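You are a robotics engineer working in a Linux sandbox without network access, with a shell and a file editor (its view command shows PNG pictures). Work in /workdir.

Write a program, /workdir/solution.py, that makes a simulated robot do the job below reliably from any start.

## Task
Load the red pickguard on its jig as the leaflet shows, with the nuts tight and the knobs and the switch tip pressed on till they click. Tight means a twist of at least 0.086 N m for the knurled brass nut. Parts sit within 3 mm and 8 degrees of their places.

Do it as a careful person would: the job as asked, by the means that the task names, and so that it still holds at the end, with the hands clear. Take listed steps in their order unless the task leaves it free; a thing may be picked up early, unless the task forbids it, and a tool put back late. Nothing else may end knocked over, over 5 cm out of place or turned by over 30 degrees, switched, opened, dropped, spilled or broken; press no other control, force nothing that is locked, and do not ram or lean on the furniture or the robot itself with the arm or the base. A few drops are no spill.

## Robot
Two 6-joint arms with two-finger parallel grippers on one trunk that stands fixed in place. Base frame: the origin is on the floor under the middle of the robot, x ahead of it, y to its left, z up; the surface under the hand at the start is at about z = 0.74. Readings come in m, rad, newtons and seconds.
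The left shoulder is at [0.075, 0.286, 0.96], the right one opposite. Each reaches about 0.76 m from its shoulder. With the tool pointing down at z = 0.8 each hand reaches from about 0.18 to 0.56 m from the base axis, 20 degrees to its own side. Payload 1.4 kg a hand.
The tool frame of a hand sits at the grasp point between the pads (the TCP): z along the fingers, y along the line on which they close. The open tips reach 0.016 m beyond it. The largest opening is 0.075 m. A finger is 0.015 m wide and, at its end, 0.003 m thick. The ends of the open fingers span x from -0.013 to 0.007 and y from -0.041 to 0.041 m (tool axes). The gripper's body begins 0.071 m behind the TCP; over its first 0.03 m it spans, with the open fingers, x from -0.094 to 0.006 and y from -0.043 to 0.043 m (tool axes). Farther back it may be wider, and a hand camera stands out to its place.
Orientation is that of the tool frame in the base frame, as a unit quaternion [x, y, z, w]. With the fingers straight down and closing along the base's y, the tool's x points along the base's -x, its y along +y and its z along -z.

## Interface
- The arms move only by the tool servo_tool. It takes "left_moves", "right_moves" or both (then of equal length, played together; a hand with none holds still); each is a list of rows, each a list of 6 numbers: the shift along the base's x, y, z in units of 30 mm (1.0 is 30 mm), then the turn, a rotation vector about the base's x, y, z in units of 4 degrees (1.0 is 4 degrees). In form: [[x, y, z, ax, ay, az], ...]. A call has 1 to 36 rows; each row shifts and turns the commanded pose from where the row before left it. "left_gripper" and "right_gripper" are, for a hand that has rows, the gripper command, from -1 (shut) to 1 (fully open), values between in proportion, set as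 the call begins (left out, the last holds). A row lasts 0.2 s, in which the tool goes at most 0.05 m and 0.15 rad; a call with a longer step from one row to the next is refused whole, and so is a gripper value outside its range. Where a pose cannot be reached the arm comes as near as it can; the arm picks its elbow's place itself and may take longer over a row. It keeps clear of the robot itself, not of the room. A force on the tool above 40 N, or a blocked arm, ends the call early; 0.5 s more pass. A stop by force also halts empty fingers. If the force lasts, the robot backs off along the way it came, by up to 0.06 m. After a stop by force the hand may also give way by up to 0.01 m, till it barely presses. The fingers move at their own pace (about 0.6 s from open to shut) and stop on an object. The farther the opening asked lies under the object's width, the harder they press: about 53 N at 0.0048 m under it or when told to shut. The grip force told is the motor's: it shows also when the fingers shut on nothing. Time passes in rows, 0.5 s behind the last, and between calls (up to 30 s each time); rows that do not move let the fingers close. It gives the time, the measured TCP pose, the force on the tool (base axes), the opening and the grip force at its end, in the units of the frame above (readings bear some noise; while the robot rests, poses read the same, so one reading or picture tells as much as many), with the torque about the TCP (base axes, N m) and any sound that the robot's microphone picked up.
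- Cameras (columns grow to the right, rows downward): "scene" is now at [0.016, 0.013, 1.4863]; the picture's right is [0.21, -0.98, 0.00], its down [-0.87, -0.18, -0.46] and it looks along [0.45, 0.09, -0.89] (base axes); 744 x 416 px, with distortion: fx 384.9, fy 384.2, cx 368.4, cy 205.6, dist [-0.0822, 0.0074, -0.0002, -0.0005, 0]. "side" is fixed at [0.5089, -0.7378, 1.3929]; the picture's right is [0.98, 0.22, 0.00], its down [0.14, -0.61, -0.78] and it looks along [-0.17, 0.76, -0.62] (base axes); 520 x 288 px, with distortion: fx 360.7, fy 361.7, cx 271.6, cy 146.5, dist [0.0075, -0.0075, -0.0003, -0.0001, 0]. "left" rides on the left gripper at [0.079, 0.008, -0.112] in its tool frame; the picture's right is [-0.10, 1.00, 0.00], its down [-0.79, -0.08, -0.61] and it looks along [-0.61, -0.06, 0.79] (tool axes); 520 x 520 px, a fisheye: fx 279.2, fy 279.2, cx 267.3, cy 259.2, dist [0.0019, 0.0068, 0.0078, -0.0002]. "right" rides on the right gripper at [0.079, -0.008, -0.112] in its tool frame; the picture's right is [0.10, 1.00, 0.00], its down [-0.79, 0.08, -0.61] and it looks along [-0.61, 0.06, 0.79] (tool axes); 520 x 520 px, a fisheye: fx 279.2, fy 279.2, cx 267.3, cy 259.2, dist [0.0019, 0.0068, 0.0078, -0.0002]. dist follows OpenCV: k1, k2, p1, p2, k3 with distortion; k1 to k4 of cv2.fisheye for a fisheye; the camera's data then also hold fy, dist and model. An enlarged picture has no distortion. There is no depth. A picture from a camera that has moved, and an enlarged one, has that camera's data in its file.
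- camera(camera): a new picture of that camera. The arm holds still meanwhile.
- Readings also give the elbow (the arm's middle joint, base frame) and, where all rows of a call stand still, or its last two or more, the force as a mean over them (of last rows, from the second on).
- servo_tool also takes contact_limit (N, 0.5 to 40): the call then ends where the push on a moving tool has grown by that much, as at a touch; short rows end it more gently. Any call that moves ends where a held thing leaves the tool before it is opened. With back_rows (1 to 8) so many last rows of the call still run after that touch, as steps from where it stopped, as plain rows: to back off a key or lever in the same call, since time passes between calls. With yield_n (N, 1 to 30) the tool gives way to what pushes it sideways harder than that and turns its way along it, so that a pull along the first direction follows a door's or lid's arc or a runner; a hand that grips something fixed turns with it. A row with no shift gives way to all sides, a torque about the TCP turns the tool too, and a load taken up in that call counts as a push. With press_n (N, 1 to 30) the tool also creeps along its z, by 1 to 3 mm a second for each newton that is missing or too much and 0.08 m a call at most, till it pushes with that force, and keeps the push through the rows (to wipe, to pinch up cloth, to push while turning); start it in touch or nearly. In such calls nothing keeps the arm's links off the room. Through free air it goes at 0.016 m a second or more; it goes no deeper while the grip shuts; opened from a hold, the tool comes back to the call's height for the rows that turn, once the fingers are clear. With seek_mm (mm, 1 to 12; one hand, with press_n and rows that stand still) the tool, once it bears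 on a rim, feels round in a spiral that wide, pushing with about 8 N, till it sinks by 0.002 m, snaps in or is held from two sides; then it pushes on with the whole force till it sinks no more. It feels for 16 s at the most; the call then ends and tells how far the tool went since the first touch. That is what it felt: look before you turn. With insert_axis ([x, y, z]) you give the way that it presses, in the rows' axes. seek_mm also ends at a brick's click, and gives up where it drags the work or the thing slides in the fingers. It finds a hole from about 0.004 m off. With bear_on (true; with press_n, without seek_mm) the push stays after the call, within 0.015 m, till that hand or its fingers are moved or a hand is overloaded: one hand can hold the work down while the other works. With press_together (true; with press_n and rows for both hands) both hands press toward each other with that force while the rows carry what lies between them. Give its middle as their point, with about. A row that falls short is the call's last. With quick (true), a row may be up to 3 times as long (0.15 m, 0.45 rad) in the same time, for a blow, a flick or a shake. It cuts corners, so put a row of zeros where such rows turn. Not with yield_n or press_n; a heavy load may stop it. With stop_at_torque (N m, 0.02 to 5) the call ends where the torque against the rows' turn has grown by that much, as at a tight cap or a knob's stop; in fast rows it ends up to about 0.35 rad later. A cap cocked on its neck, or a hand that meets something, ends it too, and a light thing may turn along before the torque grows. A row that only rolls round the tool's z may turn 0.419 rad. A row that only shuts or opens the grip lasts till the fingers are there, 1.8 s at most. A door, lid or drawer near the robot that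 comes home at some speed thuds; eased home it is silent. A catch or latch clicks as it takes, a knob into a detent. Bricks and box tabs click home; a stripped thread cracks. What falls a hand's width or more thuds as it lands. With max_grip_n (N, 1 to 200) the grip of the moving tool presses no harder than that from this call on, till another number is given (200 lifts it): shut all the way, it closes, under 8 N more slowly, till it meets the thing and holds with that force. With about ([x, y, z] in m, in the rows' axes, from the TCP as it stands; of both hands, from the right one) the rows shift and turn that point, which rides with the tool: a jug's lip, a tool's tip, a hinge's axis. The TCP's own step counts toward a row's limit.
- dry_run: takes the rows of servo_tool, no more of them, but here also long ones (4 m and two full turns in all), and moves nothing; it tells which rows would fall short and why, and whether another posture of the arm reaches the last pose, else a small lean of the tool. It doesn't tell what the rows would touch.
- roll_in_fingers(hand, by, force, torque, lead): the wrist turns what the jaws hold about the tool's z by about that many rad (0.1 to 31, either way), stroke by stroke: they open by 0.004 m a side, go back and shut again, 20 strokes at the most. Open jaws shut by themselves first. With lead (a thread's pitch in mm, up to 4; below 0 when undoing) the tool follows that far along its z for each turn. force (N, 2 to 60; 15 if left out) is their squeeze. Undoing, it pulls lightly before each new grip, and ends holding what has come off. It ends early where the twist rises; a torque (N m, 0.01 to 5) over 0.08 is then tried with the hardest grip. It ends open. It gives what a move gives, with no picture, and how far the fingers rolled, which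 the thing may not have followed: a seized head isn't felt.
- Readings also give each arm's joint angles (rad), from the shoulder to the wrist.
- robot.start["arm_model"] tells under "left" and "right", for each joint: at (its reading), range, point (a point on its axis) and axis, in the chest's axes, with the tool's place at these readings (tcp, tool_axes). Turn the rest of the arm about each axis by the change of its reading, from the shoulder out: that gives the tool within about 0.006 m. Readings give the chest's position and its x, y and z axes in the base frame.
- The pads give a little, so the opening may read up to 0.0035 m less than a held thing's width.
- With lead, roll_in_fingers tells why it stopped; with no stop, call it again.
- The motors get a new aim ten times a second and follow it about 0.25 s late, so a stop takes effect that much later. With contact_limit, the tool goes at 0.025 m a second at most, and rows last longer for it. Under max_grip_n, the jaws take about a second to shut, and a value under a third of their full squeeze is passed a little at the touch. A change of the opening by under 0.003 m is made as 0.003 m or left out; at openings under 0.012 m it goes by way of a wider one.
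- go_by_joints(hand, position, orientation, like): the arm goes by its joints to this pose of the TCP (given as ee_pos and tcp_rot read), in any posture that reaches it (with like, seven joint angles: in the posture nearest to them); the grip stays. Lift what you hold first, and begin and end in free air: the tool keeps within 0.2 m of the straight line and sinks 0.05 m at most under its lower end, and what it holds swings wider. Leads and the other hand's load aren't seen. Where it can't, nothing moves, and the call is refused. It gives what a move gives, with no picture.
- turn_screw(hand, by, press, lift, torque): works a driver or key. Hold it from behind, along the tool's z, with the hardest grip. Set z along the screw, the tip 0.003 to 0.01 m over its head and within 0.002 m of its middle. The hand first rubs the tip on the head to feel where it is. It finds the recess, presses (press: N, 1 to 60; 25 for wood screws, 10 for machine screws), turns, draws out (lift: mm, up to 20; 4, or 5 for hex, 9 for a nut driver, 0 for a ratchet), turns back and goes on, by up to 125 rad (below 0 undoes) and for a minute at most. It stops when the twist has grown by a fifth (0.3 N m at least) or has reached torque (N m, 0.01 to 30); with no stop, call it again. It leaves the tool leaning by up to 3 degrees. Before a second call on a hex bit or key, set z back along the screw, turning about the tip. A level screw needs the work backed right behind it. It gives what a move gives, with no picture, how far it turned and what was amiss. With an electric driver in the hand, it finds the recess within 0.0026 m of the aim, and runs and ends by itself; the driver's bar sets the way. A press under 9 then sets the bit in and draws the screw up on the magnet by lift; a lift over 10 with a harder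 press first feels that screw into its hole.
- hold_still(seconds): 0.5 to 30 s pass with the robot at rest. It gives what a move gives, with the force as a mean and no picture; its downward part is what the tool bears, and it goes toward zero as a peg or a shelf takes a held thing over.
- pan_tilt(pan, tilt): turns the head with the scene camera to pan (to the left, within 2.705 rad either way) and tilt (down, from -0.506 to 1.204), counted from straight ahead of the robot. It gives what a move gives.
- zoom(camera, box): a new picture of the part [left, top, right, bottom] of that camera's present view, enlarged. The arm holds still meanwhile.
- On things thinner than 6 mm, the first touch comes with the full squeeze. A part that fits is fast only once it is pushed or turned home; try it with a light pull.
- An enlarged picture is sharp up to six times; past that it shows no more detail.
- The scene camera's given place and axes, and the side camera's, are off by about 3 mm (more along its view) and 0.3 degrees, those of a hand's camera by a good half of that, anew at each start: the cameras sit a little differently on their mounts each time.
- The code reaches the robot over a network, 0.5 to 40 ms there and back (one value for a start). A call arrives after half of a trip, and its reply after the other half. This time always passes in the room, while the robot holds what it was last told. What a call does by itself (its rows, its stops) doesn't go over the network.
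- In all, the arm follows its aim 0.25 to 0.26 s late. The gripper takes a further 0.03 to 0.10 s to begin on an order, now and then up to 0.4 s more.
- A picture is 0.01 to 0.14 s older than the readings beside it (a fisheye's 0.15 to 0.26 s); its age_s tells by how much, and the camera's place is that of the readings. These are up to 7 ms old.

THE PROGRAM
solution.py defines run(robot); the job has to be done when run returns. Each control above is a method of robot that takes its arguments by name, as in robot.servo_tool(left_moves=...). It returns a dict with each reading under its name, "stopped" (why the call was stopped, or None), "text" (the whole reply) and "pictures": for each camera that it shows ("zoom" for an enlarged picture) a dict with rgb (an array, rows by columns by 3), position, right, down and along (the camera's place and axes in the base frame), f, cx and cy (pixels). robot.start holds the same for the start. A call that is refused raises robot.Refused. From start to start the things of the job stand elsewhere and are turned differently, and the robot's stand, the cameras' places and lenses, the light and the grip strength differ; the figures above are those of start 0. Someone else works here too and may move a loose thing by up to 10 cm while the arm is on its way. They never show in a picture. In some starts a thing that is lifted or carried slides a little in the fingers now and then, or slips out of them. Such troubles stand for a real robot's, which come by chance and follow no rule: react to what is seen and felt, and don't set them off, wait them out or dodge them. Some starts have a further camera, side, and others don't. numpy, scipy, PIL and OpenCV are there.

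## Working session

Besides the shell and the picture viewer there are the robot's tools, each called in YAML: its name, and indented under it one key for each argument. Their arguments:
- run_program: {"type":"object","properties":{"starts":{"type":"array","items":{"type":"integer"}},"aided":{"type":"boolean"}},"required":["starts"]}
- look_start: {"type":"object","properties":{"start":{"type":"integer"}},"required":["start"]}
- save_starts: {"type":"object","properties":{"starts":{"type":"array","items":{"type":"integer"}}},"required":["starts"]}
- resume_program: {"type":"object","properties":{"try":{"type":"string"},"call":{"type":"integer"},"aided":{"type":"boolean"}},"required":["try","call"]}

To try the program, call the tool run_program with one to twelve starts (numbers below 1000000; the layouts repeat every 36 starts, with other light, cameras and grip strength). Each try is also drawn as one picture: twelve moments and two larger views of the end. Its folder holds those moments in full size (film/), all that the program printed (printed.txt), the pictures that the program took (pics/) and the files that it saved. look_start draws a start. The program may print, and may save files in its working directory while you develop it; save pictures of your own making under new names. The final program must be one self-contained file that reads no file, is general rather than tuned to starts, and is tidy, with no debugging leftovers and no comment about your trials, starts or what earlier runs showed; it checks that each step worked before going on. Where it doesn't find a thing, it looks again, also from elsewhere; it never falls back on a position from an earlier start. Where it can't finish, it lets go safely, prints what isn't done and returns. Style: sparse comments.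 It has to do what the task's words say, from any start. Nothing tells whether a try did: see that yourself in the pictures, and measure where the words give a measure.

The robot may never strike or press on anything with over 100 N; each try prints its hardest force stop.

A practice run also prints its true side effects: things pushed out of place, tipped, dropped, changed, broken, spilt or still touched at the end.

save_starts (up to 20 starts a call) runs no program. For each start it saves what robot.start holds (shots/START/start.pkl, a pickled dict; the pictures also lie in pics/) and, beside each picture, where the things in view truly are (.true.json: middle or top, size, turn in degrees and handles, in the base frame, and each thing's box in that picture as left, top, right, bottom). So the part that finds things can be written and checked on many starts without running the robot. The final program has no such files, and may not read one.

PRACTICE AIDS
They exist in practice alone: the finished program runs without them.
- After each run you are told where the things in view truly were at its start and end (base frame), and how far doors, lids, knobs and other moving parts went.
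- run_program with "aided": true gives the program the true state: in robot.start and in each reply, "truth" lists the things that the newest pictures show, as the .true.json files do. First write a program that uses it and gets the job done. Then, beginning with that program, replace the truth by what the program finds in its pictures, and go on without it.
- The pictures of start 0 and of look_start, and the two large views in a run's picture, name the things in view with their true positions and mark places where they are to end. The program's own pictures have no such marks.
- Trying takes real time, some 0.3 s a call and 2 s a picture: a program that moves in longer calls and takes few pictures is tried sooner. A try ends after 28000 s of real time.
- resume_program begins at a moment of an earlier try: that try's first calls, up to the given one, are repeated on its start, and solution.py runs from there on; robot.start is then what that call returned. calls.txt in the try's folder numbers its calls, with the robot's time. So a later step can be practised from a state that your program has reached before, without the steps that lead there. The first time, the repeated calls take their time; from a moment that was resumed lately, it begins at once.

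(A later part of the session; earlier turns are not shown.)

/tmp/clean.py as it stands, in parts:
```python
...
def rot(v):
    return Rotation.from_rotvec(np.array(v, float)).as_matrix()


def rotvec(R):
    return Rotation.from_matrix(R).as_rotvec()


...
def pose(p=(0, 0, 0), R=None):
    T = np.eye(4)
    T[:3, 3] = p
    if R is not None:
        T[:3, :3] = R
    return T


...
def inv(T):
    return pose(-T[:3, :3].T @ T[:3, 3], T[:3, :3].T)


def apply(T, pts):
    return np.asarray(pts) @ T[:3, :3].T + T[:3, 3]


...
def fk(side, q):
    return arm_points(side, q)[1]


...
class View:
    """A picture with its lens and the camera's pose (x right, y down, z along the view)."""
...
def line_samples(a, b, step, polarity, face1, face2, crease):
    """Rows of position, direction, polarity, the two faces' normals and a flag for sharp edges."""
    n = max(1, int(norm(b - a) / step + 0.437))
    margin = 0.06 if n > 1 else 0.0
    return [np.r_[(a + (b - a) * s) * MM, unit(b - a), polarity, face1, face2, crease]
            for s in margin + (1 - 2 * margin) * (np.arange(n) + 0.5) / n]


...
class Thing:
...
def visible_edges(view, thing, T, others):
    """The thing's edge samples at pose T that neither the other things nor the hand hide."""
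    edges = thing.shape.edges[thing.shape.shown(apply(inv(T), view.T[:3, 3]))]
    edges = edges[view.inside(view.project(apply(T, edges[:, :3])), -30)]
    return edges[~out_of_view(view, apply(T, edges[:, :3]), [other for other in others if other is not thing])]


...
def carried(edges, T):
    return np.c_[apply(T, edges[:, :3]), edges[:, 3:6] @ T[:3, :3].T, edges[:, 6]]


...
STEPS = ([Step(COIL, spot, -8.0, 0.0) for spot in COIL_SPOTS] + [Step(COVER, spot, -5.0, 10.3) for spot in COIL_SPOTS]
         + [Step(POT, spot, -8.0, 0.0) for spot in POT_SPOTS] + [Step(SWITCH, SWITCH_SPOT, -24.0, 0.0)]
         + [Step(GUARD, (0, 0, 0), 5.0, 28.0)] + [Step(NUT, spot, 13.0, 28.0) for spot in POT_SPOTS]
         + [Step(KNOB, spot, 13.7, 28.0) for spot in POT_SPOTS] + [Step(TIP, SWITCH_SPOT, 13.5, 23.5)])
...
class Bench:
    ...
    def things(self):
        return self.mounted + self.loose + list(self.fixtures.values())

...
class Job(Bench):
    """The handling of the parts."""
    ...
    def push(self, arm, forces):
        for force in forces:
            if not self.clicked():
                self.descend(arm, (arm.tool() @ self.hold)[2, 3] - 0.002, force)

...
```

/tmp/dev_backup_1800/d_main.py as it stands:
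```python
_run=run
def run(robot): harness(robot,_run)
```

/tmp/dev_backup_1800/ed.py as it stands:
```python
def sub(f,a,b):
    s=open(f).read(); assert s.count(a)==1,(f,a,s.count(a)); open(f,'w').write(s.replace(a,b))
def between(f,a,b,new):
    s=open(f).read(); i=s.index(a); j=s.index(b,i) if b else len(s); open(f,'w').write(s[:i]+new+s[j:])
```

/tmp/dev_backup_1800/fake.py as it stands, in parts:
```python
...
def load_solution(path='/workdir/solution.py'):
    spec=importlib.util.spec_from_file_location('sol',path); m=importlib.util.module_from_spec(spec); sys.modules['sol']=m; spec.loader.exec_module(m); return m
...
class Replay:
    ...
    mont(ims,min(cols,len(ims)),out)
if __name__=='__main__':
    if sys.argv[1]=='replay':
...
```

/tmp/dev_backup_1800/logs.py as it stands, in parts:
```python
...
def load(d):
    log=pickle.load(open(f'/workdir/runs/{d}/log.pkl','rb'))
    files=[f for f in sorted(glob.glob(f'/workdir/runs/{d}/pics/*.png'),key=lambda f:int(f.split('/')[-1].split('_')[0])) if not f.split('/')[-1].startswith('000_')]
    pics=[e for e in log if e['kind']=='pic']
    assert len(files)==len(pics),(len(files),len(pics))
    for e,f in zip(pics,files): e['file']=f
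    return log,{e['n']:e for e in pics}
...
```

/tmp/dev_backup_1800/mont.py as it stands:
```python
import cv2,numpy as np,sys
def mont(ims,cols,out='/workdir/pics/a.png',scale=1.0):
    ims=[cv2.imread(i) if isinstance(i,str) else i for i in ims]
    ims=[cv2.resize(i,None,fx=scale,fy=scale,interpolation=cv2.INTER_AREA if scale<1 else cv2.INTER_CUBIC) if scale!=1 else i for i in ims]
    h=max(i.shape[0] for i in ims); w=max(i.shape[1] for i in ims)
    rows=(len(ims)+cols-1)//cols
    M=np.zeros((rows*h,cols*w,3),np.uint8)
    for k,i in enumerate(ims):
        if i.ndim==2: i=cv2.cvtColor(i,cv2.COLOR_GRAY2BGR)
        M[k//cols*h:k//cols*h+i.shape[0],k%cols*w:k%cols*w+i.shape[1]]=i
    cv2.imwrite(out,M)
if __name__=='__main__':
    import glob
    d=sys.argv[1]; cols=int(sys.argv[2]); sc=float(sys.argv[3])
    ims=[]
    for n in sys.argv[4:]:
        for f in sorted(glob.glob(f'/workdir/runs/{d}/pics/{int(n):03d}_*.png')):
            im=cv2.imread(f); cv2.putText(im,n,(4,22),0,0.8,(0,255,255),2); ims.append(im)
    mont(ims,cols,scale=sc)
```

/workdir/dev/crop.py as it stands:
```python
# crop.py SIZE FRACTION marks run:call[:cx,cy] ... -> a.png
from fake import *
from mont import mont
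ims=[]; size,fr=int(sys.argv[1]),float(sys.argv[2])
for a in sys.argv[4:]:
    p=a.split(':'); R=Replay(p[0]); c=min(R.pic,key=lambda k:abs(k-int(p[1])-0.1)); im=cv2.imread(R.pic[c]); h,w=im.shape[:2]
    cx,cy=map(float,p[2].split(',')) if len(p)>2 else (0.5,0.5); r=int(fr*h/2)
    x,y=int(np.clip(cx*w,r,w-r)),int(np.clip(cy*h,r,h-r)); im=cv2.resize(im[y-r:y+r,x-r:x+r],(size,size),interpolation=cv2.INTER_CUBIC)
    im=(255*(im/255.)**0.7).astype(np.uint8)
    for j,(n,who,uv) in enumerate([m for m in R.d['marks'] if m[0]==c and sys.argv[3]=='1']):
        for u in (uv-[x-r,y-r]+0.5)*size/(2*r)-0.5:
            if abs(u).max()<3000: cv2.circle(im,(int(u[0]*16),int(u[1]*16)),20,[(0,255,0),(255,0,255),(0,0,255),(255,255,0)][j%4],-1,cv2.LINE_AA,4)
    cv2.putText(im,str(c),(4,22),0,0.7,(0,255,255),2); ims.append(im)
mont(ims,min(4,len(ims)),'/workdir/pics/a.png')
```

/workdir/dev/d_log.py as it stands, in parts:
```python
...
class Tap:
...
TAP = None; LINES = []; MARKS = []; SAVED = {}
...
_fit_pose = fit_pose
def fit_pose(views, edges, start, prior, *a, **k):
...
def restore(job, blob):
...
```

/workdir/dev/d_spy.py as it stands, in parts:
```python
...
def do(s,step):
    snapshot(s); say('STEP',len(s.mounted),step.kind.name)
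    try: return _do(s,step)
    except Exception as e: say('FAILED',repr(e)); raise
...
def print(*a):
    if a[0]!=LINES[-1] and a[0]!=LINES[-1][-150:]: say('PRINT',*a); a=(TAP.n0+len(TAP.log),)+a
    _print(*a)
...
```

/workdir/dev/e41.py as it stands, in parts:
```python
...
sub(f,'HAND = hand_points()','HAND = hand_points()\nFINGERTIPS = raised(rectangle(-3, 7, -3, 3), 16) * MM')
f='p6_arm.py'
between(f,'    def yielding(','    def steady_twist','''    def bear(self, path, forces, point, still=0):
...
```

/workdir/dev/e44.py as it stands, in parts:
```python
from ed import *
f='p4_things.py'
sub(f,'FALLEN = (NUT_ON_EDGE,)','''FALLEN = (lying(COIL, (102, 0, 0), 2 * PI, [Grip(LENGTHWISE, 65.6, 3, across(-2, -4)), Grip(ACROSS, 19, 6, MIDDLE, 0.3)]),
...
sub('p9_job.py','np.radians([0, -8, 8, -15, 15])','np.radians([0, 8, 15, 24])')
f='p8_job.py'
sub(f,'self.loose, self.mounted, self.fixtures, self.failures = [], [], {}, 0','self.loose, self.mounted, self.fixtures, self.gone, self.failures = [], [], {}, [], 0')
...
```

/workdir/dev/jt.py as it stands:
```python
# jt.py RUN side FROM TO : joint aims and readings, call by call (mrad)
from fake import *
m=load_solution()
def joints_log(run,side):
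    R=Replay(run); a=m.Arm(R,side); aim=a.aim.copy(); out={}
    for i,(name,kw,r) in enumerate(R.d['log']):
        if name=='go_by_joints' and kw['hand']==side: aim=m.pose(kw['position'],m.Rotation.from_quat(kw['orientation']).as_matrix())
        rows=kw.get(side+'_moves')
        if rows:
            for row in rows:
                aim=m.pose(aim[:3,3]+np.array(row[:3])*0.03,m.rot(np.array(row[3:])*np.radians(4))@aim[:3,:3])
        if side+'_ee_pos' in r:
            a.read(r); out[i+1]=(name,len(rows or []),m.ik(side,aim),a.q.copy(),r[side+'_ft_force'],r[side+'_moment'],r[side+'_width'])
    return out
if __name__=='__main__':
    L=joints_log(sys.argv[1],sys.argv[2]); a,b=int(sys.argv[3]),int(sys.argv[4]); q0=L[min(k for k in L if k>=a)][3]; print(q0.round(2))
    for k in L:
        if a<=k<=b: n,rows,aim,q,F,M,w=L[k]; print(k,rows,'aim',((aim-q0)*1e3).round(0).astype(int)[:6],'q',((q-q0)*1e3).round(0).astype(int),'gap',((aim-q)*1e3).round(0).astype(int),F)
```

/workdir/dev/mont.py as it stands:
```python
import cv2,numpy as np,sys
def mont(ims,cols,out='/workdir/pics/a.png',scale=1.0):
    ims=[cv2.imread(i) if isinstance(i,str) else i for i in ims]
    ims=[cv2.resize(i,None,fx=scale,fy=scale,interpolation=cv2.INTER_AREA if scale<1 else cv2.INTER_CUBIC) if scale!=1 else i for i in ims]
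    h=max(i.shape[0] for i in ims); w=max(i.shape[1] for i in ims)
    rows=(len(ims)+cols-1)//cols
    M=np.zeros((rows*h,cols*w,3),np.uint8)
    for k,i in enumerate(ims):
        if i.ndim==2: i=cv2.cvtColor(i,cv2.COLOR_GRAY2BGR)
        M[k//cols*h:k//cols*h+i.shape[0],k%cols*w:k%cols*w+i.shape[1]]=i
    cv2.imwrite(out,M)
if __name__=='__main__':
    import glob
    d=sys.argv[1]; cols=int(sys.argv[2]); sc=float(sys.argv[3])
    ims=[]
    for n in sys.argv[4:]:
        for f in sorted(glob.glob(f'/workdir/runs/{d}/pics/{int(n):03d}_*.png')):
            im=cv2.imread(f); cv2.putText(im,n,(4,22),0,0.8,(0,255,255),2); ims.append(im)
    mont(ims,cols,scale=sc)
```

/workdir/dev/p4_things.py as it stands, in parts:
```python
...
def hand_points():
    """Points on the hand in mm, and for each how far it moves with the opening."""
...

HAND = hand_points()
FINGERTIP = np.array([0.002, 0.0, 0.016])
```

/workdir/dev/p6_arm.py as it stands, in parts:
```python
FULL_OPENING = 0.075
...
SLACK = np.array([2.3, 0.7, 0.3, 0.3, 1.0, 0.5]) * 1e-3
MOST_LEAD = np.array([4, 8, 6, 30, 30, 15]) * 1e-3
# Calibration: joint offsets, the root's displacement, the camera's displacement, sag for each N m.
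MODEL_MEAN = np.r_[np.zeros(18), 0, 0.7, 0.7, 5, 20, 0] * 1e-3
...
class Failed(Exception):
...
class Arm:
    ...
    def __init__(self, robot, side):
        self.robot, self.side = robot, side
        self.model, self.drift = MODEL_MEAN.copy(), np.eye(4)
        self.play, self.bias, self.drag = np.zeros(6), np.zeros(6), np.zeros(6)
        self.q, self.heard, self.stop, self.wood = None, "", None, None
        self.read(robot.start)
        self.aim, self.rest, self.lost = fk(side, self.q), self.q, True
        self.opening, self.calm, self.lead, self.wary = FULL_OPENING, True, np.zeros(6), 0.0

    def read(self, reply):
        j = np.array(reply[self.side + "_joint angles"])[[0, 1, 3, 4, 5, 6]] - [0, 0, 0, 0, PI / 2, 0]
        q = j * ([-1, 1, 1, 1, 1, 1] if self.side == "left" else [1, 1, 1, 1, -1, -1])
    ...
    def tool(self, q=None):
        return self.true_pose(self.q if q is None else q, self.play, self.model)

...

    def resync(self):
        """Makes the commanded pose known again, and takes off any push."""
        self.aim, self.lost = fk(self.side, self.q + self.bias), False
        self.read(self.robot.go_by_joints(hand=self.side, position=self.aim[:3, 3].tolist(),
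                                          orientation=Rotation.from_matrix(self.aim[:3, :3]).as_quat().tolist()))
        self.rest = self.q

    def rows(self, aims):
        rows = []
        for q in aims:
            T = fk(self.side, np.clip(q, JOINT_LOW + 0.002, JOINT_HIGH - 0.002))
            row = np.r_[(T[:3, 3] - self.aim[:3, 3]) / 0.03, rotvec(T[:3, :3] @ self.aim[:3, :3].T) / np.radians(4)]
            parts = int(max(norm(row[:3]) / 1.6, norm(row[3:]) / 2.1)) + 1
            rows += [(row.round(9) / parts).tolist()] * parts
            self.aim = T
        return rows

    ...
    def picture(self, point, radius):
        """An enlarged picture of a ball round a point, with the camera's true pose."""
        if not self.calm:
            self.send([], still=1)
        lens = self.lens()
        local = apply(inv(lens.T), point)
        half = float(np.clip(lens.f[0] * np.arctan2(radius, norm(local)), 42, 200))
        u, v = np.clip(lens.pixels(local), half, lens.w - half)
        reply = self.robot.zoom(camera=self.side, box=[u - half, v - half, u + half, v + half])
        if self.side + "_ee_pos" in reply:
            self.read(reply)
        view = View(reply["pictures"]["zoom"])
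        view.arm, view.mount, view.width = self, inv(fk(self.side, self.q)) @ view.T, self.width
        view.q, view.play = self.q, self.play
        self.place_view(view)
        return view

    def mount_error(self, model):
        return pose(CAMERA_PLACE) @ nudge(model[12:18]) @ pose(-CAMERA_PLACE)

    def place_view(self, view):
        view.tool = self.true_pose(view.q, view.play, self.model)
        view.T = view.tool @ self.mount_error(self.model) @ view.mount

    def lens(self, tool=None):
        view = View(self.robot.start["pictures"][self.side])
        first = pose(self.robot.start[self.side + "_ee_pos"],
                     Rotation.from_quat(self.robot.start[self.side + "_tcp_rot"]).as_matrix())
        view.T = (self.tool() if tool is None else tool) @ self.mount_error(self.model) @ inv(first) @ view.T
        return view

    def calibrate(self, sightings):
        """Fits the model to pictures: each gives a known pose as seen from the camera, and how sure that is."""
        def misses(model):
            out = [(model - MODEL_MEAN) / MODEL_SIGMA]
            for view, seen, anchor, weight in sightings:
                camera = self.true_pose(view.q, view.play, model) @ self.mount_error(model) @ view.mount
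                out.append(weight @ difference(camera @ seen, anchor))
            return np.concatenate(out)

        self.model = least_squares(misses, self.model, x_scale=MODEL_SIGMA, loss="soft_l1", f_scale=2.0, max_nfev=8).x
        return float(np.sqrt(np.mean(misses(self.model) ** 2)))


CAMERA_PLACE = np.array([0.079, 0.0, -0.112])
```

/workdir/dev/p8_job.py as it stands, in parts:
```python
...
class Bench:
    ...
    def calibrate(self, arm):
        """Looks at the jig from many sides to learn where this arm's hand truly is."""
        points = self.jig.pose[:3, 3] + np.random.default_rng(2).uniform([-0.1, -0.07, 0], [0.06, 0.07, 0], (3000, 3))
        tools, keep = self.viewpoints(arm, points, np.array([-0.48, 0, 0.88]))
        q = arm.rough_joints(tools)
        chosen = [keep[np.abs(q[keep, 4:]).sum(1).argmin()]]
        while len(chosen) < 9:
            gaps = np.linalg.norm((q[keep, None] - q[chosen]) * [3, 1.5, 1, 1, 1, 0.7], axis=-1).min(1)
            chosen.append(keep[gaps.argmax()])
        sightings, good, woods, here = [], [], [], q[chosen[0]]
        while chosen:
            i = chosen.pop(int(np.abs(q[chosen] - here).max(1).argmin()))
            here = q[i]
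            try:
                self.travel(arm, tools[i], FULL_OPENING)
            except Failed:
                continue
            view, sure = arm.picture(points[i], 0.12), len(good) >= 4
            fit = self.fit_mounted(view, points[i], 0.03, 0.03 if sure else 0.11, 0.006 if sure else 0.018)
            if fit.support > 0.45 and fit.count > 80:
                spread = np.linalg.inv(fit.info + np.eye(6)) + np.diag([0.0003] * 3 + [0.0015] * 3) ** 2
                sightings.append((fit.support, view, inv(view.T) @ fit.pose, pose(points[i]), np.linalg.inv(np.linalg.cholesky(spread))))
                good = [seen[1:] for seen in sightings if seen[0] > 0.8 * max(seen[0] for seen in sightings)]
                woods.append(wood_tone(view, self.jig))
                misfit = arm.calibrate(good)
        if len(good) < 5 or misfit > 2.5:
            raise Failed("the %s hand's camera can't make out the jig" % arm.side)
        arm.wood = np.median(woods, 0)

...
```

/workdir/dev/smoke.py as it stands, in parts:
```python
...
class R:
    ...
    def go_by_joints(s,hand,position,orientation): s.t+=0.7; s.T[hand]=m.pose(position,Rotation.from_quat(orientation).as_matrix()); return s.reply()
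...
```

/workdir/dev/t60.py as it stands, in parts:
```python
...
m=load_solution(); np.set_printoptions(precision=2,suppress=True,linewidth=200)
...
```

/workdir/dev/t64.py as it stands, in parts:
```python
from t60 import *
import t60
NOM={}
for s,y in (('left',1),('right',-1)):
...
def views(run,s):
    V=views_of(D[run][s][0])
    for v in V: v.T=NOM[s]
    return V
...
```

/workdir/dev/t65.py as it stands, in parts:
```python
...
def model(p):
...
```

```bash
cd /workdir/dev; cat > e1.py <<'EOF'
from ed import *
f='p6_arm.py'
sub(f,"MOST_LEAD = np.array([4, 8, 6, 30, 30, 15]) * 1e-3\n","MOST_LEAD = np.array([4, 14, 6, 30, 30, 15]) * 1e-3\nCAMERA_PLACE = np.array([0.079, 0.0, -0.112])\n")
sub(f,"\n\nCAMERA_PLACE = np.array([0.079, 0.0, -0.112])\n\n\nclass Failed" if False else "        return float(np.sqrt(np.mean(misses(self.model) ** 2)))\n\n\nCAMERA_PLACE = np.array([0.079, 0.0, -0.112])\n","        return float(np.sqrt(np.mean(misses(self.model) ** 2)))\n")
sub(f,"""        self.opening, self.calm, self.lead, self.wary = FULL_OPENING, True, np.zeros(6), 0.0
""","""        self.opening, self.calm, self.lead, self.wary = FULL_OPENING, True, np.zeros(6), 0.0
        self.first_view = View(robot.start["pictures"][side])
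        self.mount, self.tips_seen = inv(self.aim) @ self.first_view.T, None
""")
between(f,"    def resync(self):","    def rows(self",'''    def resync(self):
        """Makes the commanded pose known again, and takes off any push."""
        aim = fk(self.side, self.q + self.bias)
        try:
            self.read(self.robot.go_by_joints(hand=self.side, position=aim[:3, 3].tolist(),
                                              orientation=Rotation.from_matrix(aim[:3, :3]).as_quat().tolist()))
        except self.robot.Refused:
            aim = aim if self.lost else self.aim
        self.aim, self.rest, self.lead, self.lost = aim, self.q, np.zeros(6), False

''')
sub(f,"""        view.arm, view.mount, view.width = self, inv(fk(self.side, self.q)) @ view.T, self.width
        view.q, view.play = self.q, self.play
""","""        view.arm, view.width, view.q, view.play = self, self.width, self.q, self.play
""")
sub(f,"view.T = view.tool @ self.mount_error(self.model) @ view.mount","view.T = view.tool @ self.mount_error(self.model) @ self.mount")
between(f,"    def lens(self","    def calibrate(",'''    def find_fingers(self, views):
        """Measures where the open fingertips lie before the camera."""
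        views, frame = [copy(view) for view in views], pose(FINGERTIP)
        for view in views:
            view.T = self.mount
        edges = carried(FINGER_EDGES, inv(frame))
        fit = fit_pose(views, lambda *_: edges, frame, frame, [0.004] * 3 + [0.003] * 3, (20, 14, 10, 6, 4, 2.5))
        self.tips_seen = fit.pose[:3, 3] if fit.support > 0.4 else None

''')
sub(f,"""        lens = self.lens()
        local = apply(inv(lens.T), point)
""","""        lens, local = self.first_view, apply(inv(self.tool() @ self.mount_error(self.model) @ self.mount), point)
""")
sub(f,"@ self.mount_error(model) @ view.mount\n","@ self.mount_error(model) @ self.mount\n")
sub(f,"""            return np.concatenate(out)
""","""            if self.tips_seen is not None:
                out.append((apply(self.mount_error(model), self.tips_seen) - FINGERTIP) / 0.00025)
            return np.concatenate(out)
""")
f='p4_things.py'
sub(f,"HAND = hand_points()\n",'''def finger_edges():
    """The outline of the two dark fingertips when they are fully open."""
    lines = np.array([[-23, 0.33, -4, -4, -0.16, 15], [-2, 0.23, 16, 5, 0.23, 16], [6.1, 0.2, 16, 6.1, 2.2, 16], [6, 3.2, 13, 6, 6.75, -7]])
    return np.array([row for side in (1, -1) for a, b in (lines.reshape(-1, 2, 3) + [0, 37.45, 0]) * [1, side, 1]
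                     for row in line_samples(a, b, 1.0, side, (0, 0, 1), (0, 0, 1), 1)])


HAND, FINGER_EDGES = hand_points(), finger_edges()
''')
f='p8_job.py'
sub(f,"""        if len(good) < 5 or misfit > 2.5:
            raise Failed("the %s hand's camera can't make out the jig" % arm.side)
""","""        arm.find_fingers([seen[1] for seen in sightings])
        if len(good) < 5 or arm.calibrate(good) > 2.5:
            raise Failed("the %s hand's camera can't make out the jig" % arm.side)
""")
sub(f,"misfit = arm.calibrate(good)","arm.calibrate(good)")
EOF
python e1.py; grep -n "lens(" *.py | grep -v "^t[0-9]" | head; ./mk.sh d_log.py d_spy.py d_main.py
cat > t67.py <<'EOF'
from t64 import *
p,poses=pickle.load(open('fingerfit.pkl','rb')); m.TAP=None
out=[]
for r in D:
  for s in m.SIDES:
    V=views(r,s); F=m.pose(m.FINGERTIP); E=m.carried(m.FINGER_EDGES,m.inv(F))
    f=m._fit_pose(V,lambda *_:E,F,F,[0.004]*3+[0.003]*3,(20,14,10,6,4,2.5))
    out.append(np.r_[f.support,(f.pose[:3,3]-m.apply(poses[r,s],m.FINGERTIP))*1e3,V[0].f[0]])
out=np.array(out); print(len(out),np.percentile(out,[0,10,50,90,100],axis=0))
EOF
timeout 500 python t67.py
```

```text
e1.py:26:between(f,"    def lens(self","    def calibrate(",'''    def find_fingers(self, views):
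e1.py:36:sub(f,"""        lens = self.lens()
lib.py:988:        lens = self.lens()
lib.py:1008:    def lens(self, tool=None):
smoke.py:56:    v=arm.lens(); v.width=arm.width; return v
76 [[  0.66  -1.05  -0.16   1.61 363.8 ]
 [  0.67  -0.99  -0.13   1.76 379.4 ]
 [  0.72  -0.95   0.01   1.83 482.35]
 [  0.74  -0.91   0.13   1.89 534.85]
 [  0.78  -0.86   0.16   1.93 582.4 ]]
```

```bash
cd /workdir/dev; for r in 74 78 84 87 40 43 46; do echo == $r; awk '/STEP 11 /,/STEP 12 /' ../runs/038_start$r/trace.txt | grep -E "PICK|see_held|FAILED|SEATED" | head -7 | cut -c1-130; done
```

```text
== 74
795 1030 PICK pickguard left [461.4, 425.3, 760.8] w 25.5 lean -0 final
807 1046 FAILED Failed('the fingers did not close on the pickguard')
822 1054 PICK pickguard left [464.6, 448.6, 761.0] w 25.5 lean 12 final
832 1073 FAILED Failed('the fingers did not close on the pickguard')
847 1082 PICK pickguard left [463.3, 466.1, 760.9] w 25.5 lean -0 final
861 1103    fit see_held sup 0.13 n 166 [-0.0, -0.2, 0.0] [-0.5, 0.4, 0.3]
863 1106    fit see_held sup 0.28 n 165 [-0.1, -0.1, 0.0] [0.1, 0.9, 0.1]
== 78
522 769 PICK pickguard left [429.2, 335.5, 760.8] w 25.5 lean -0 final
534 793    fit see_held sup 0.51 n 154 [0.1, -0.3, 0.3] [-1.7, -0.8, 1.1]
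536 796    fit see_held sup 0.69 n 155 [0.1, 0.1, -0.1] [1.6, 0.5, 1.6]
538 798    fit see_held sup 0.68 n 160 [-0.2, 0.2, -0.1] [-0.1, 0.1, 0.1]
543 802    fit see_held sup 0.68 n 161 [-0.0, -0.1, 0.2] [0.0, 0.1, -0.1]
545 803    fit see_held sup 0.68 n 162 [-0.2, 0.2, -0.1] [-0.0, 0.0, 0.0]
553 808    fit see_held sup 0.68 n 160 [0.0, 0.1, 0.1] [0.1, 0.0, 0.1]
== 84
373 546 PICK pickguard left [415.6, 278.5, 760.9] w 25.5 lean -0 final
387 565    fit see_held sup 0.31 n 163 [0.8, 0.3, 0.4] [0.0, -0.5, 1.6]
389 568    fit see_held sup 0.53 n 163 [0.1, -0.3, -0.1] [1.1, 2.3, 1.9]
391 570    fit see_held sup 0.59 n 180 [-0.1, -0.5, 0.3] [0.6, 1.4, 0.0]
396 574    fit see_held sup 0.59 n 178 [0.3, -0.3, 0.4] [0.2, 0.2, 0.1]
398 576    fit see_held sup 0.58 n 182 [-0.2, -0.3, 0.1] [0.0, 0.1, -0.1]
406 581    fit see_held sup 0.61 n 185 [-0.1, -0.2, 0.1] [0.1, 0.1, -0.1]
== 87
523 754 PICK pickguard left [521.6, 278.0, 760.9] w 25.5 lean -0 final
537 772    fit see_held sup 0.62 n 157 [1.1, 0.7, 0.3] [-1.1, -1.1, 2.7]
539 775    fit see_held sup 0.64 n 160 [0.5, -0.1, 0.5] [1.1, 0.5, -0.1]
541 777    fit see_held sup 0.66 n 159 [0.6, -0.1, 0.6] [0.0, 0.4, -0.3]
547 780    fit see_held sup 0.68 n 158 [0.3, 0.1, 0.3] [0.1, 0.3, -0.1]
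549 782    fit see_held sup 0.65 n 165 [-0.1, 0.1, 0.0] [0.0, 0.1, -0.2]
557 788    fit see_held sup 0.65 n 163 [0.1, 0.0, 0.1] [0.0, 0.1, 0.1]
== 40
417 677 PICK pickguard left [476.4, 256.7, 760.8] w 25.5 lean -0 final
431 695    fit see_held sup 0.35 n 187 [0.0, -0.4, 0.2] [0.1, 1.7, 0.7]
433 700    fit see_held sup 0.32 n 185 [0.1, -0.3, 0.2] [0.4, 0.0, -0.1]
435 702    fit see_held sup 0.31 n 192 [0.1, -0.2, 0.2] [-0.0, 0.2, 0.0]
441 706    fit see_held sup 0.30 n 198 [0.1, -0.2, 0.2] [0.2, 0.1, -0.0]
443 708    fit see_held sup 0.31 n 198 [0.2, 0.0, 0.1] [-0.0, 0.3, -0.1]
451 713    fit see_held sup 0.32 n 198 [0.2, 0.1, 0.1] [0.1, 0.1, -0.0]
== 43
392 526 PICK pickguard left [418.9, 236.1, 760.8] w 25.5 lean -0 final
402 547    fit see_held sup 0.45 n 162 [0.4, 0.1, 0.3] [-1.4, -1.0, 0.6]
404 550    fit see_held sup 0.49 n 163 [0.1, -0.1, -0.3] [1.9, 1.1, 2.5]
406 552    fit see_held sup 0.63 n 182 [-0.1, -0.2, 0.2] [0.7, 2.0, 0.0]
414 558    fit see_held sup 0.62 n 185 [0.1, -0.2, 0.3] [0.3, 0.4, -0.0]
416 559    fit see_held sup 0.63 n 185 [-0.0, 0.0, 0.1] [-0.0, 0.1, -0.0]
424 564    fit see_held sup 0.63 n 186 [-0.1, 0.0, 0.0] [0.1, 0.1, -0.0]
== 46
434 649 PICK pickguard left [424.8, 382.6, 760.8] w 25.5 lean -0 final
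448 667    fit see_held sup 0.26 n 168 [0.1, 0.1, -0.1] [0.3, -0.1, 0.6]
450 670    fit see_held sup 0.61 n 158 [0.8, 0.2, 0.3] [0.5, 1.0, 2.9]
452 672    fit see_held sup 0.64 n 162 [0.4, 0.0, 0.3] [0.3, 0.5, -0.1]
459 677    fit see_held sup 0.64 n 165 [0.1, -0.0, 0.2] [0.0, 0.4, -0.2]
461 678    fit see_held sup 0.64 n 167 [0.1, 0.4, -0.0] [-0.1, 0.2, -0.0]
466 681    fit see_held sup 0.64 n 168 [0.2, 0.3, 0.2] [0.0, 0.1, -0.0]
```

```bash
cd /workdir/dev; cat > t67b.py <<'EOF'
from t64 import *
p,poses=pickle.load(open('fingerfit.pkl','rb')); m.TAP=None
print(p); t=np.array([(m.apply(P,m.FINGERTIP)-m.FINGERTIP)*1e3 for P in poses.values()]); print(t.mean(0),t.std(0))
print(model(p) if 0 else '')
EOF
python t67b.py; timeout 300 python t65.py
```

```text
[-0.21 -0.79 -0.37 -0.38  0.03 -0.45  5.75]
[ 0.73  0.25 -1.99] [1.42 1.02 1.83]

0 p [ 0.03 -0.46 -0.07 -0.07  0.31 -0.15  5.93] support [0.63 0.67 0.69] mean [ 0.21  0.26 -0.24] [ 0.46  0.25 -0.48] [-0.04  0.28 -0.  ] std [1.42 1.03 1.75]
1 p [-0.04 -0.6  -0.18 -0.18  0.23 -0.24  5.81] support [0.75 0.78 0.81] mean [ 0.34  0.25 -1.26] [ 0.6   0.25 -1.51] [ 0.09  0.26 -1.02] std [1.43 1.03 1.83]
2 p [-0.13 -0.7  -0.28 -0.28  0.13 -0.35  5.76] support [0.75 0.78 0.82] mean [ 0.54  0.25 -1.66] [ 0.79  0.27 -1.9 ] [ 0.28  0.23 -1.42] std [1.43 1.02 1.83]
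3 p [-0.21 -0.79 -0.37 -0.38  0.03 -0.45  5.75] support [0.75 0.78 0.82] mean [ 0.72  0.25 -1.99] [ 0.98  0.29 -2.24] [ 0.47  0.21 -1.75] std [1.42 1.02 1.83]
in camera axes [1.04 0.96 1.68]
rot [ 0.19  0.03 -0.13] [0.83 0.12 0.75]
```

```bash
cd /workdir/dev; ls ../runs/038_start74; mkdir -p old; cd old; tar xzf ../bak/r038.tgz; cat p[0-9]*.py d_log.py d_spy.py d_main.py > ../old038.py; cd ..; cat > t68.py <<'EOF'
from fake import *
import copy as cp
m=load_solution('old038.py')
def capture(run,frm,to,names):
    R=Replay(run); m.TAP=m.Tap(R); m.LINES.append(''); job=m.Job(m.TAP); m.restore(job,R.d['saved'][frm]); R.i=frm; m.TAP.log=[None]*frm; out=[]
    class Done(BaseException): pass
    f=m.Job.see_held
    def g(s,view,wide=False):
        out.append(dict(run=run,call=R.i,wide=wide,rgb=view.rgb,T=view.T.copy(),tool=view.tool.copy(),width=view.width,f=view.f,c=view.c,hold=s.hold.copy(),kind=s.load.kind.name,things=[(t.kind.name,t.pose.copy()) for t in s.things() if t is not s.load]))
        r=f(s,view,wide); out[-1]['after']=s.hold.copy(); out[-1]['sup']=r.support
        if R.i>=to: raise Done
        return r
    m.Job.see_held=g
    try: job.do(m.STEPS[len(job.mounted)-1])
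    except (Done,Diverged,m.Failed) as e: print(run,repr(e))
    m.Job.see_held=f
    return out
if __name__=='__main__':
    D={}
    for r in (74,78,84,87,40,43,46):
        run='038_start%d'%r; T=open(f'../runs/{run}/trace.txt').read().split('\n'); st=[int(l.split()[0]) for l in T if 'STEP 11 ' in l]
        D[r]=capture(run,st[2 if r==74 else 0],9999,0); print(r,[(o['call'],round(o['sup'],2)) for o in D[r]])
    pickle.dump(D,open('guardviews.pkl','wb'))
EOF
timeout 550 python t68.py
```

```text
calls.txt
film
film.png
log.pkl
pics
printed.txt
solution.py
trace.txt
038_start74 Failed('the pickguard does not sit in its place')
74 [(861, 0.13), (863, 0.28), (865, 0.27), (872, 0.28), (874, 0.28), (882, 0.28), (884, 0.27), (892, 0.26), (894, 0.28), (902, 0.29), (904, 0.19)]
78 [(534, 0.51), (536, 0.69), (538, 0.68), (543, 0.68), (545, 0.68), (553, 0.68), (555, 0.7), (560, 0.72), (562, 0.74), (570, 0.72), (572, 0.72)]
84 [(387, 0.31), (389, 0.53), (391, 0.59), (396, 0.59), (398, 0.58), (406, 0.61), (408, 0.63), (416, 0.62), (418, 0.66), (426, 0.65), (428, 0.63)]
87 [(537, 0.62), (539, 0.64), (541, 0.66), (547, 0.68), (549, 0.65), (557, 0.65), (559, 0.68), (567, 0.66), (569, 0.68), (577, 0.69), (579, 0.67)]
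40 [(431, 0.35), (433, 0.32), (435, 0.31), (441, 0.3), (443, 0.31), (451, 0.32), (453, 0.43), (461, 0.64), (463, 0.69), (471, 0.69), (473, 0.67)]
43 [(402, 0.45), (404, 0.49), (406, 0.63), (414, 0.62), (416, 0.63), (424, 0.63), (426, 0.63), (434, 0.64), (436, 0.69), (444, 0.65), (446, 0.64)]
46 [(448, 0.26), (450, 0.61), (452, 0.64), (459, 0.64), (461, 0.64), (466, 0.64), (468, 0.68), (476, 0.69), (478, 0.71), (486, 0.71), (488, 0.68)]
```

```bash
cd /workdir/dev; cat > t69.py <<'EOF'
from fake import *
import time, itertools
np.set_printoptions(precision=1,suppress=True,linewidth=200)
m=load_solution(); m.TAP=None; D=pickle.load(open('guardviews.pkl','rb')); K={k.name:k for k in m.KINDS}
def view_of(o):
    v=m.View(dict(rgb=o['rgb'],position=[0,0,0],right=[1,0,0],down=[0,1,0],along=[0,0,1],f=o['f'][0],cx=o['c'][0],cy=o['c'][1])); v.T,v.tool,v.width=o['T'],o['tool'],o['width']; return v
F=m.pose((0,0,0.01))
def rel(a,b): d=m.inv(F)@b@m.inv(a)@F; return np.r_[d[:3,3]*1e3,np.degrees(m.rotvec(d[:3,:3]))]
if __name__=='__main__':
  for r,L in D.items():
    o=L[0]; print(r,'final vs first guess',rel(o['hold'],L[-2]['after']),'f',o['f'][0],o['rgb'].shape)
    for o in L[:2]:
        v=view_of(o); things=[m.Thing(K[n],T) for n,T in o['things']]; thing=m.Thing(m.GUARD,None); frame=v.tool@F; inner=m.inv(frame)@v.tool@o['hold']
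        edges=lambda view,T:m.carried(m.visible_edges(view,thing,T@inner,things),inner)
        t0=time.time(); res=[]
        for turn in itertools.product((-0.05,0,0.05),repeat=3):
            st=frame@m.pose(R=m.rot(turn)); f=m._fit_pose([v],edges,st,st,[0.0015]*3+[0.03]*3,(18,13,9,6,4,2.5)); res.append((f.support,turn,rel(o['hold'],m.inv(v.tool)@f.pose@inner)))
        res.sort(key=lambda x:-x[0]); print('  ',o['call'],'%.1fs'%(time.time()-t0),[round(x[0],2) for x in res[:14]],res[0][2])
EOF
timeout 550 python t69.py
```

```text
74 final vs first guess [ 0.6 -1.  -0.6  1.2  3.8 -0.5] f 180.3 (520, 520, 3)
   861 1.2s [0.52, 0.48, 0.48, 0.41, 0.39, 0.37, 0.36, 0.36, 0.29, 0.26, 0.2, 0.2, 0.2, 0.19] [-3.4  0.6 -2.8 -0.3 -0.6 -4.7]
   863 1.6s [0.62, 0.61, 0.59, 0.59, 0.58, 0.57, 0.56, 0.56, 0.41, 0.28, 0.28, 0.28, 0.27, 0.27] [-3.2  0.1 -2.3 -1.  -0.6 -4.5]
78 final vs first guess [ 0.6  0.7 -0.4  0.1  0.2 -2.7] f 183.8 (520, 520, 3)
   534 1.4s [0.63, 0.62, 0.62, 0.62, 0.62, 0.62, 0.62, 0.62, 0.61, 0.61, 0.61, 0.6, 0.57, 0.57] [ 0.2  1.2  2.7  2.9 -1.8 -2.5]
   536 1.3s [0.7, 0.69, 0.69, 0.69, 0.69, 0.69, 0.69, 0.69, 0.69, 0.69, 0.69, 0.68, 0.68, 0.68] [ 0.3  0.3 -0.2 -1.7  0.6 -1.8]
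84 final vs first guess [-0.7 -1.1 -0.9 -1.8  4.2 -3.3] f 183.3 (520, 520, 3)
   387 0.9s [0.6, 0.6, 0.6, 0.59, 0.55, 0.54, 0.54, 0.54, 0.52, 0.51, 0.49, 0.49, 0.48, 0.47] [-0.5 -0.4 -1.  -1.4  2.9 -3.7]
   389 1.0s [0.62, 0.62, 0.61, 0.61, 0.61, 0.61, 0.61, 0.61, 0.6, 0.6, 0.6, 0.6, 0.59, 0.59] [-0.2 -1.2 -1.  -1.7  3.7 -1.9]
87 final vs first guess [-2.4  0.9 -1.9 -0.1  0.9 -2.1] f 183.4 (520, 520, 3)
   537 0.8s [0.7, 0.7, 0.7, 0.7, 0.7, 0.7, 0.69, 0.69, 0.69, 0.69, 0.69, 0.69, 0.69, 0.69] [-2.1  1.1 -0.5  1.1 -1.1 -2.4]
   539 1.2s [0.67, 0.67, 0.67, 0.67, 0.67, 0.67, 0.67, 0.66, 0.66, 0.66, 0.66, 0.66, 0.66, 0.66] [-1.3 -0.1 -1.3 -1.4  0.9  0.4]
40 final vs first guess [-1.3 -0.3 -1.1 -0.3  1.5 -3.5] f 184.2 (520, 520, 3)
   431 1.3s [0.73, 0.72, 0.72, 0.72, 0.72, 0.72, 0.72, 0.72, 0.72, 0.72, 0.72, 0.72, 0.72, 0.72] [-1.   0.3 -1.  -0.  -0.2 -3.8]
   433 1.6s [0.67, 0.67, 0.67, 0.67, 0.67, 0.66, 0.66, 0.66, 0.66, 0.66, 0.66, 0.65, 0.64, 0.64] [-1.   0.1 -1.  -0.7 -1.8 -3.3]
43 final vs first guess [-0.3 -0.1 -0.8 -0.8  5.  -2.6] f 184.8 (520, 520, 3)
   402 1.4s [0.53, 0.53, 0.52, 0.52, 0.52, 0.51, 0.51, 0.5, 0.5, 0.5, 0.5, 0.49, 0.49, 0.49] [-0.   0.  -0.7 -1.   1.8 -3.3]
   404 1.7s [0.63, 0.63, 0.63, 0.62, 0.61, 0.61, 0.61, 0.61, 0.56, 0.55, 0.48, 0.48, 0.42, 0.42] [-0.3 -0.6 -0.2 -2.6  3.5 -2.5]
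46 final vs first guess [-1.8  1.4 -1.  -1.   2.6 -3.2] f 183.2 (520, 520, 3)
   448 1.4s [0.63, 0.63, 0.62, 0.62, 0.62, 0.62, 0.62, 0.61, 0.61, 0.61, 0.6, 0.6, 0.59, 0.58] [-1.3  1.3 -0.4 -0.7  1.1 -3.3]
   450 1.7s [0.66, 0.65, 0.65, 0.64, 0.64, 0.64, 0.64, 0.64, 0.64, 0.64, 0.64, 0.64, 0.64, 0.64] [-1.3  0.7 -0.5 -0.4  1.4 -2.7]
```

```bash
cd /workdir/dev; grep -n -E "STEP|FAILED" ../runs/038_start39/trace.txt | sed -n 6,14p | cut -c1-100; awk '/STEP 8 /{c++} c==1' ../runs/038_start39/trace.txt | head -48 | cut -c1-200
```

```text
173:195 305 STEP 4 cover
220:243 392 STEP 5 cover
272:305 485 STEP 6 cover
306:339 536 STEP 7 pot
339:372 571 STEP 8 pot
372:407 608 STEP 9 pot
403:433 641 FAILED Failed('the pot does not sit in its place')
405:434 642 STEP 9 pot
412:436 647 FAILED Failed('the pot is not where it was')
372 571 STEP 8 pot
372 571 PICK pot right [436.7, -176.5, 740.0] w 9.5 lean -0 final
374 576    fit match sup 0.44 n 158 [0.9, -0.8, 0.5] [0.1, -0.1, 3.7]
374 576    fit match sup 0.57 n 157 [0.1, 0.3, 0.2] [0.0, -0.2, 1.2]
374 576    fit match sup 0.58 n 158 [0.0, 0.0, 0.1] [0.0, -0.1, 0.4]
375 578    move (1) [1.2, 0.4, -0.6] [0.1, -0.4, 0.2]
376 579    move (1) [1.0, 0.6, -0.8] [0.2, -0.2, 0.1]
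379 581    settle (3) err 1.0 at [-1.0, 0.1, -0.9] [0.0, 0.1, 0.1]
380 583    grip (1) 8.9
381 583    grip (1) 7.8
382 585    move (1) [0.4, 0.2, -1.9] [0.0, -0.2, 0.2]
383 585    fit see_held sup 0.54 n 105 [-0.1, 0.6, -0.3] [-0.5, 0.5, -0.1]
385 592    move (1) [0.4, -0.1, -1.6] [-0.0, 0.0, 0.1]
386 592    fit fit_mounted sup 0.72 n 131 [-1.1, 1.4, 0.1] [-0.1, -0.0, 0.1]
386 592    fit see_held sup 0.51 n 108 [-0.8, -0.1, -0.3] [0.2, 0.2, 0.1]
386 592    sight (1) part-point [0.6, -1.5, 6.9] -0.1
389 594    settle (3) err 0.3 at [0.9, 0.3, 1.8] [0.9, 0.7, 0.1]
391 595    fit fit_mounted sup 0.75 n 128 [1.0, -0.9, 0.3] [-0.0, -0.1, -0.1]
391 595    fit see_held sup 0.51 n 113 [-0.2, -0.5, 0.2] [-0.4, 0.4, 0.2]
391 595    sight (2) part-point [-0.4, 0.5, 1.8] 0.3
398 600    settle (7) err 0.3 at [0.6, 0.5, 2.3] [0.7, 0.7, 0.3]
401 602    feel True 0.6,-0.0,1.8 -1.0,-0.8,-1.9 0.0,-0.1,-3.1 [0.3, 1.2, 0.3]
402 604    descend (1) f 1.5 above -0.6 z -9.6 F [0.7, 0.1, 5.1] 
403 604    fit fit_mounted sup 0.76 n 109 [0.1, 0.3, -0.5] [0.0, -0.1, 0.1]
403 604    fit see_held sup 0.58 n 92 [-0.2, 0.1, 0.2] [0.1, 0.3, 0.6]
403 604    sight (1) part-point [-0.1, -0.1, -9.0] 0.8
405 606    grip (1) 18.8
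406 608    move (1) [0.6, 0.3, 0.4] [0.0, 0.0, 0.1]
407 608    fit fit_mounted sup 0.69 n 173 [0.2, -0.2, -0.1] [0.0, -0.1, 0.0]
407 608    sight (1) 
407 608    fit check_seated sup 0.58 n 148 [-0.3, -0.1, 0.3] [-0.3, -0.3, 1.6]
407 608    fit refit sup 0.58 n 148 [-0.3, 0.0, -0.0] [-0.0, 0.0, -0.4]
407 608    check_seated (1) SEATED pot [-0.3, 0.0, -0.0] [-0.0, 0.0, -0.4]
407 608 STEP 9 pot
407 608 PICK pot right [618.0, -214.0, 740.0] w 9.5 lean 32 final
409 613    fit match sup 0.24 n 169 [-1.6, 0.5, 0.1] [-0.1, 0.0, 4.8]
409 613    fit match sup 0.52 n 169 [0.6, -0.2, -0.3] [-0.1, 0.0, -0.2]
409 613    fit match sup 0.53 n 169 [0.0, -0.1, -0.0] [-0.1, 0.0, 0.3]
410 615    move (1) [0.4, 0.2, 1.0] [-0.0, -0.2, 0.1]
411 616    move (1) [0.0, 0.3, -1.0] [0.1, 0.0, -0.1]
411 616    settle (0) err 0.3 at [0.0, 0.3, -1.0] [0.1, 0.0, -0.1]
412 618    grip (1) 8.6
413 618    grip (1) 8.6
414 620    move (1) [0.6, 0.3, 2.6] [0.0, -0.2, 0.0]
415 620    fit see_held sup 0.50 n 133 [0.2, -0.3, 0.3] [0.1, -0.2, -0.4]
417 628    move (1) [-0.5, -0.6, -0.3] [0.0, -0.1, -0.0]
418 628    fit fit_mounted sup 0.62 n 403 [-0.6, 0.8, 0.3] [0.0, 0.1, 0.2]
418 628    fit see_held sup 0.44 n 135 [-0.2, -0.3, -0.5] [-0.4, -0.4, -0.3]
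```

```bash
cd /workdir/dev; sed -n 390,412p ../runs/038_start39/trace.txt | cut -c1-260; python crop.py 400 1 1 038_start39:423 038_start39:431 038_start39:433 038_start39:436 2>&1 | tail -1
```

```text
422 630    fit see_held sup 0.47 n 146 [0.0, -0.3, -0.4] [-0.4, 0.0, -0.0]
422 630    sight (2) part-point [1.3, 0.4, 2.6] -0.3
422 630    settle (0) err 0.4 at [1.3, 0.4, 2.6] [-0.4, -0.6, -0.2]
423 631    feel True -0.2,-0.6,-2.5 [-0.7, -0.1, -0.2]
424 633    descend (1) f 1.5 above 4.6 z -4.4 F [0.5, 1.2, 3.7] 
429 637    fit fit_mounted sup 0.61 n 382 [0.8, -1.5, -0.4] [-0.2, 0.1, -0.1]
429 637    fit see_held sup 0.32 n 123 [-0.2, 0.1, 0.3] [0.0, 0.6, -0.3]
429 637    sight (2) part-point [-0.0, 6.3, -4.7] -2.2
431 639    grip (1) 19.6
432 641    move (1) [0.0, 0.3, -0.6] [-0.2, 0.1, 0.2]
433 641    fit fit_mounted sup 0.59 n 346 [0.3, -0.6, -0.2] [-0.0, 0.1, -0.1]
433 641    sight (1) 
433 641    fit check_seated sup 0.25 n 151 [0.2, 0.2, 0.7] [-0.3, 0.1, -0.2]
433 641 FAILED Failed('the pot does not sit in its place')
433 641 PRINT Trouble: the pot does not sit in its place
434 642 STEP 9 pot
436 647    fit fit_mounted sup 0.57 n 232 [-1.2, 0.6, 0.9] [0.0, 0.1, -0.0]
436 647    sight (1) 
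436 647    fit resume sup 0.28 n 153 [-0.4, -0.1, -0.0] [2.5, 0.8, -0.2]
436 647    fit resume sup 0.28 n 165 [-0.3, -0.7, -0.3] [0.9, 0.2, -0.0]
436 647    fit resume sup 0.24 n 170 [-0.6, 0.4, 0.4] [-0.9, 0.8, 0.3]
436 647    fit resume sup 0.24 n 170 [0.6, -0.4, 0.0] [-2.9, -1.6, -2.1]
436 647 FAILED Failed('the pot is not where it was')
```

View /workdir/pics/a.png

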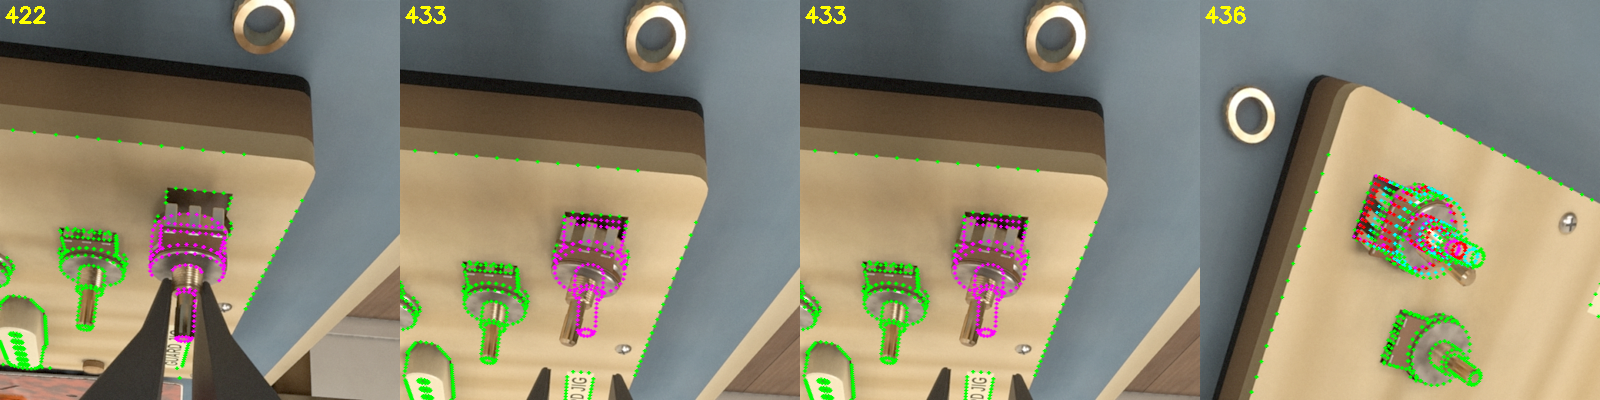

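```bash
cd /workdir/dev; python jt.py 038_start39 right 420 432 | cut -c1-220; python - <<'EOF'
from fake import *
R=Replay('038_start39')
for i in range(420,432):
    n,kw,r=R.d['log'][i]; print(i+1,n,np.round(np.array(r.get('right_ee_pos',[0]*3))*1e3,1),r.get('right_width'),r.get('right_ft_force'),len(kw.get('right_moves',[])))
EOF
```

```text
[0.6 0.5 2.  0.4 0.5 0.9]
420 1 aim [ -1  -6   5 -12   3  -4] q [0 0 0 0 0 0] gap [ -1  -6   5 -12   3  -4] [0.4, 0.6, -0.1]
421 1 aim [ -1  -6   5 -12   3  -4] q [-2  1 -1  1  0  0] gap [  0  -7   6 -12   3  -5] [-1.4, 0.5, 0.0]
423 1 aim [-1 17  5 -5  8 -4] q [-4 15 -1 -3  3  2] gap [ 3  2  5 -3  5 -6] [-1.6, -0.6, 1.0]
424 6 aim [ -1  41  24 -30  -6   1] q [  0  17   9 -30  12  -1] gap [ -1  23  14   0 -17   1] [0.5, 1.2, 3.7]
425 3 aim [-10  45  -5   6  23  51] q [-7 28 -8 -4 32 48] gap [ -3  16   3  10 -10   3] [-0.8, 1.6, 2.6]
426 3 aim [-13  54 -23  36  36  98] q [ -8  39 -30  32  43  94] gap [-5 15  7  4 -7  3] [-1.4, 0.5, 2.1]
427 4 aim [  8   6  46 -66 -23 -51] q [  5  15  23 -67   4 -42] gap [  3  -9  23   1 -27  -9] [1.2, 0.5, 1.5]
428 1 aim [  8   6  46 -66 -23 -51] q [  5  15  23 -67   4 -42] gap [  3  -9  23   1 -27  -9] [1.2, 1.1, 1.0]
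430 1 aim [  5   8  27 -70   4 -43] q [  5  15  20 -61   8 -40] gap [ 1 -6  7 -9 -4 -3] [0.1, 0.7, -0.8]
431 1 aim [  5   8  27 -70   4 -43] q [  4  15  20 -61   7 -40] gap [ 1 -7  7 -9 -4 -3] [0.4, -0.3, 0.0]
432 7 aim [  1 -66 -22  45   7 -39] q [  2 -45 -22  46   6 -36] gap [ -1 -21   1  -1   1  -3] [-0.2, -0.4, -0.8]
421 servo_tool [356.4 -46.4 804.2] 0.0086 [-1.4, 0.5, 0.0] 1
422 zoom [0. 0. 0.] None None 0
423 servo_tool [355.5 -47.6 799.2] 0.0086 [-1.6, -0.6, 1.0] 1
424 servo_tool [355.1 -44.1 797.6] 0.0087 [0.5, 1.2, 3.7] 6
425 servo_tool [356.1 -44.1 797.5] 0.0087 [-0.8, 1.6, 2.6] 3
426 servo_tool [356.  -43.8 797.6] 0.0087 [-1.4, 0.5, 2.1] 3
427 servo_tool [355.7 -41.7 796.4] 0.0086 [1.2, 0.5, 1.5] 4
428 servo_tool [355.7 -41.7 796.4] 0.0086 [1.2, 1.1, 1.0] 1
429 zoom [0. 0. 0.] None None 0
430 servo_tool [355.5 -41.2 797.3] 0.0086 [0.1, 0.7, -0.8] 1
431 servo_tool [355.7 -41.5 797.2] 0.0196 [0.4, -0.3, 0.0] 1
432 servo_tool [356.9 -42.2 824.8] 0.0196 [-0.2, -0.4, -0.8] 7
```

```bash
cd /workdir/dev; python crop.py 520 0.5 0 038_start39:422:280,280 038_start39:429:280,280 038_start39:433:250,280 2>&1 | tail -1
```

```text
(no output)
```

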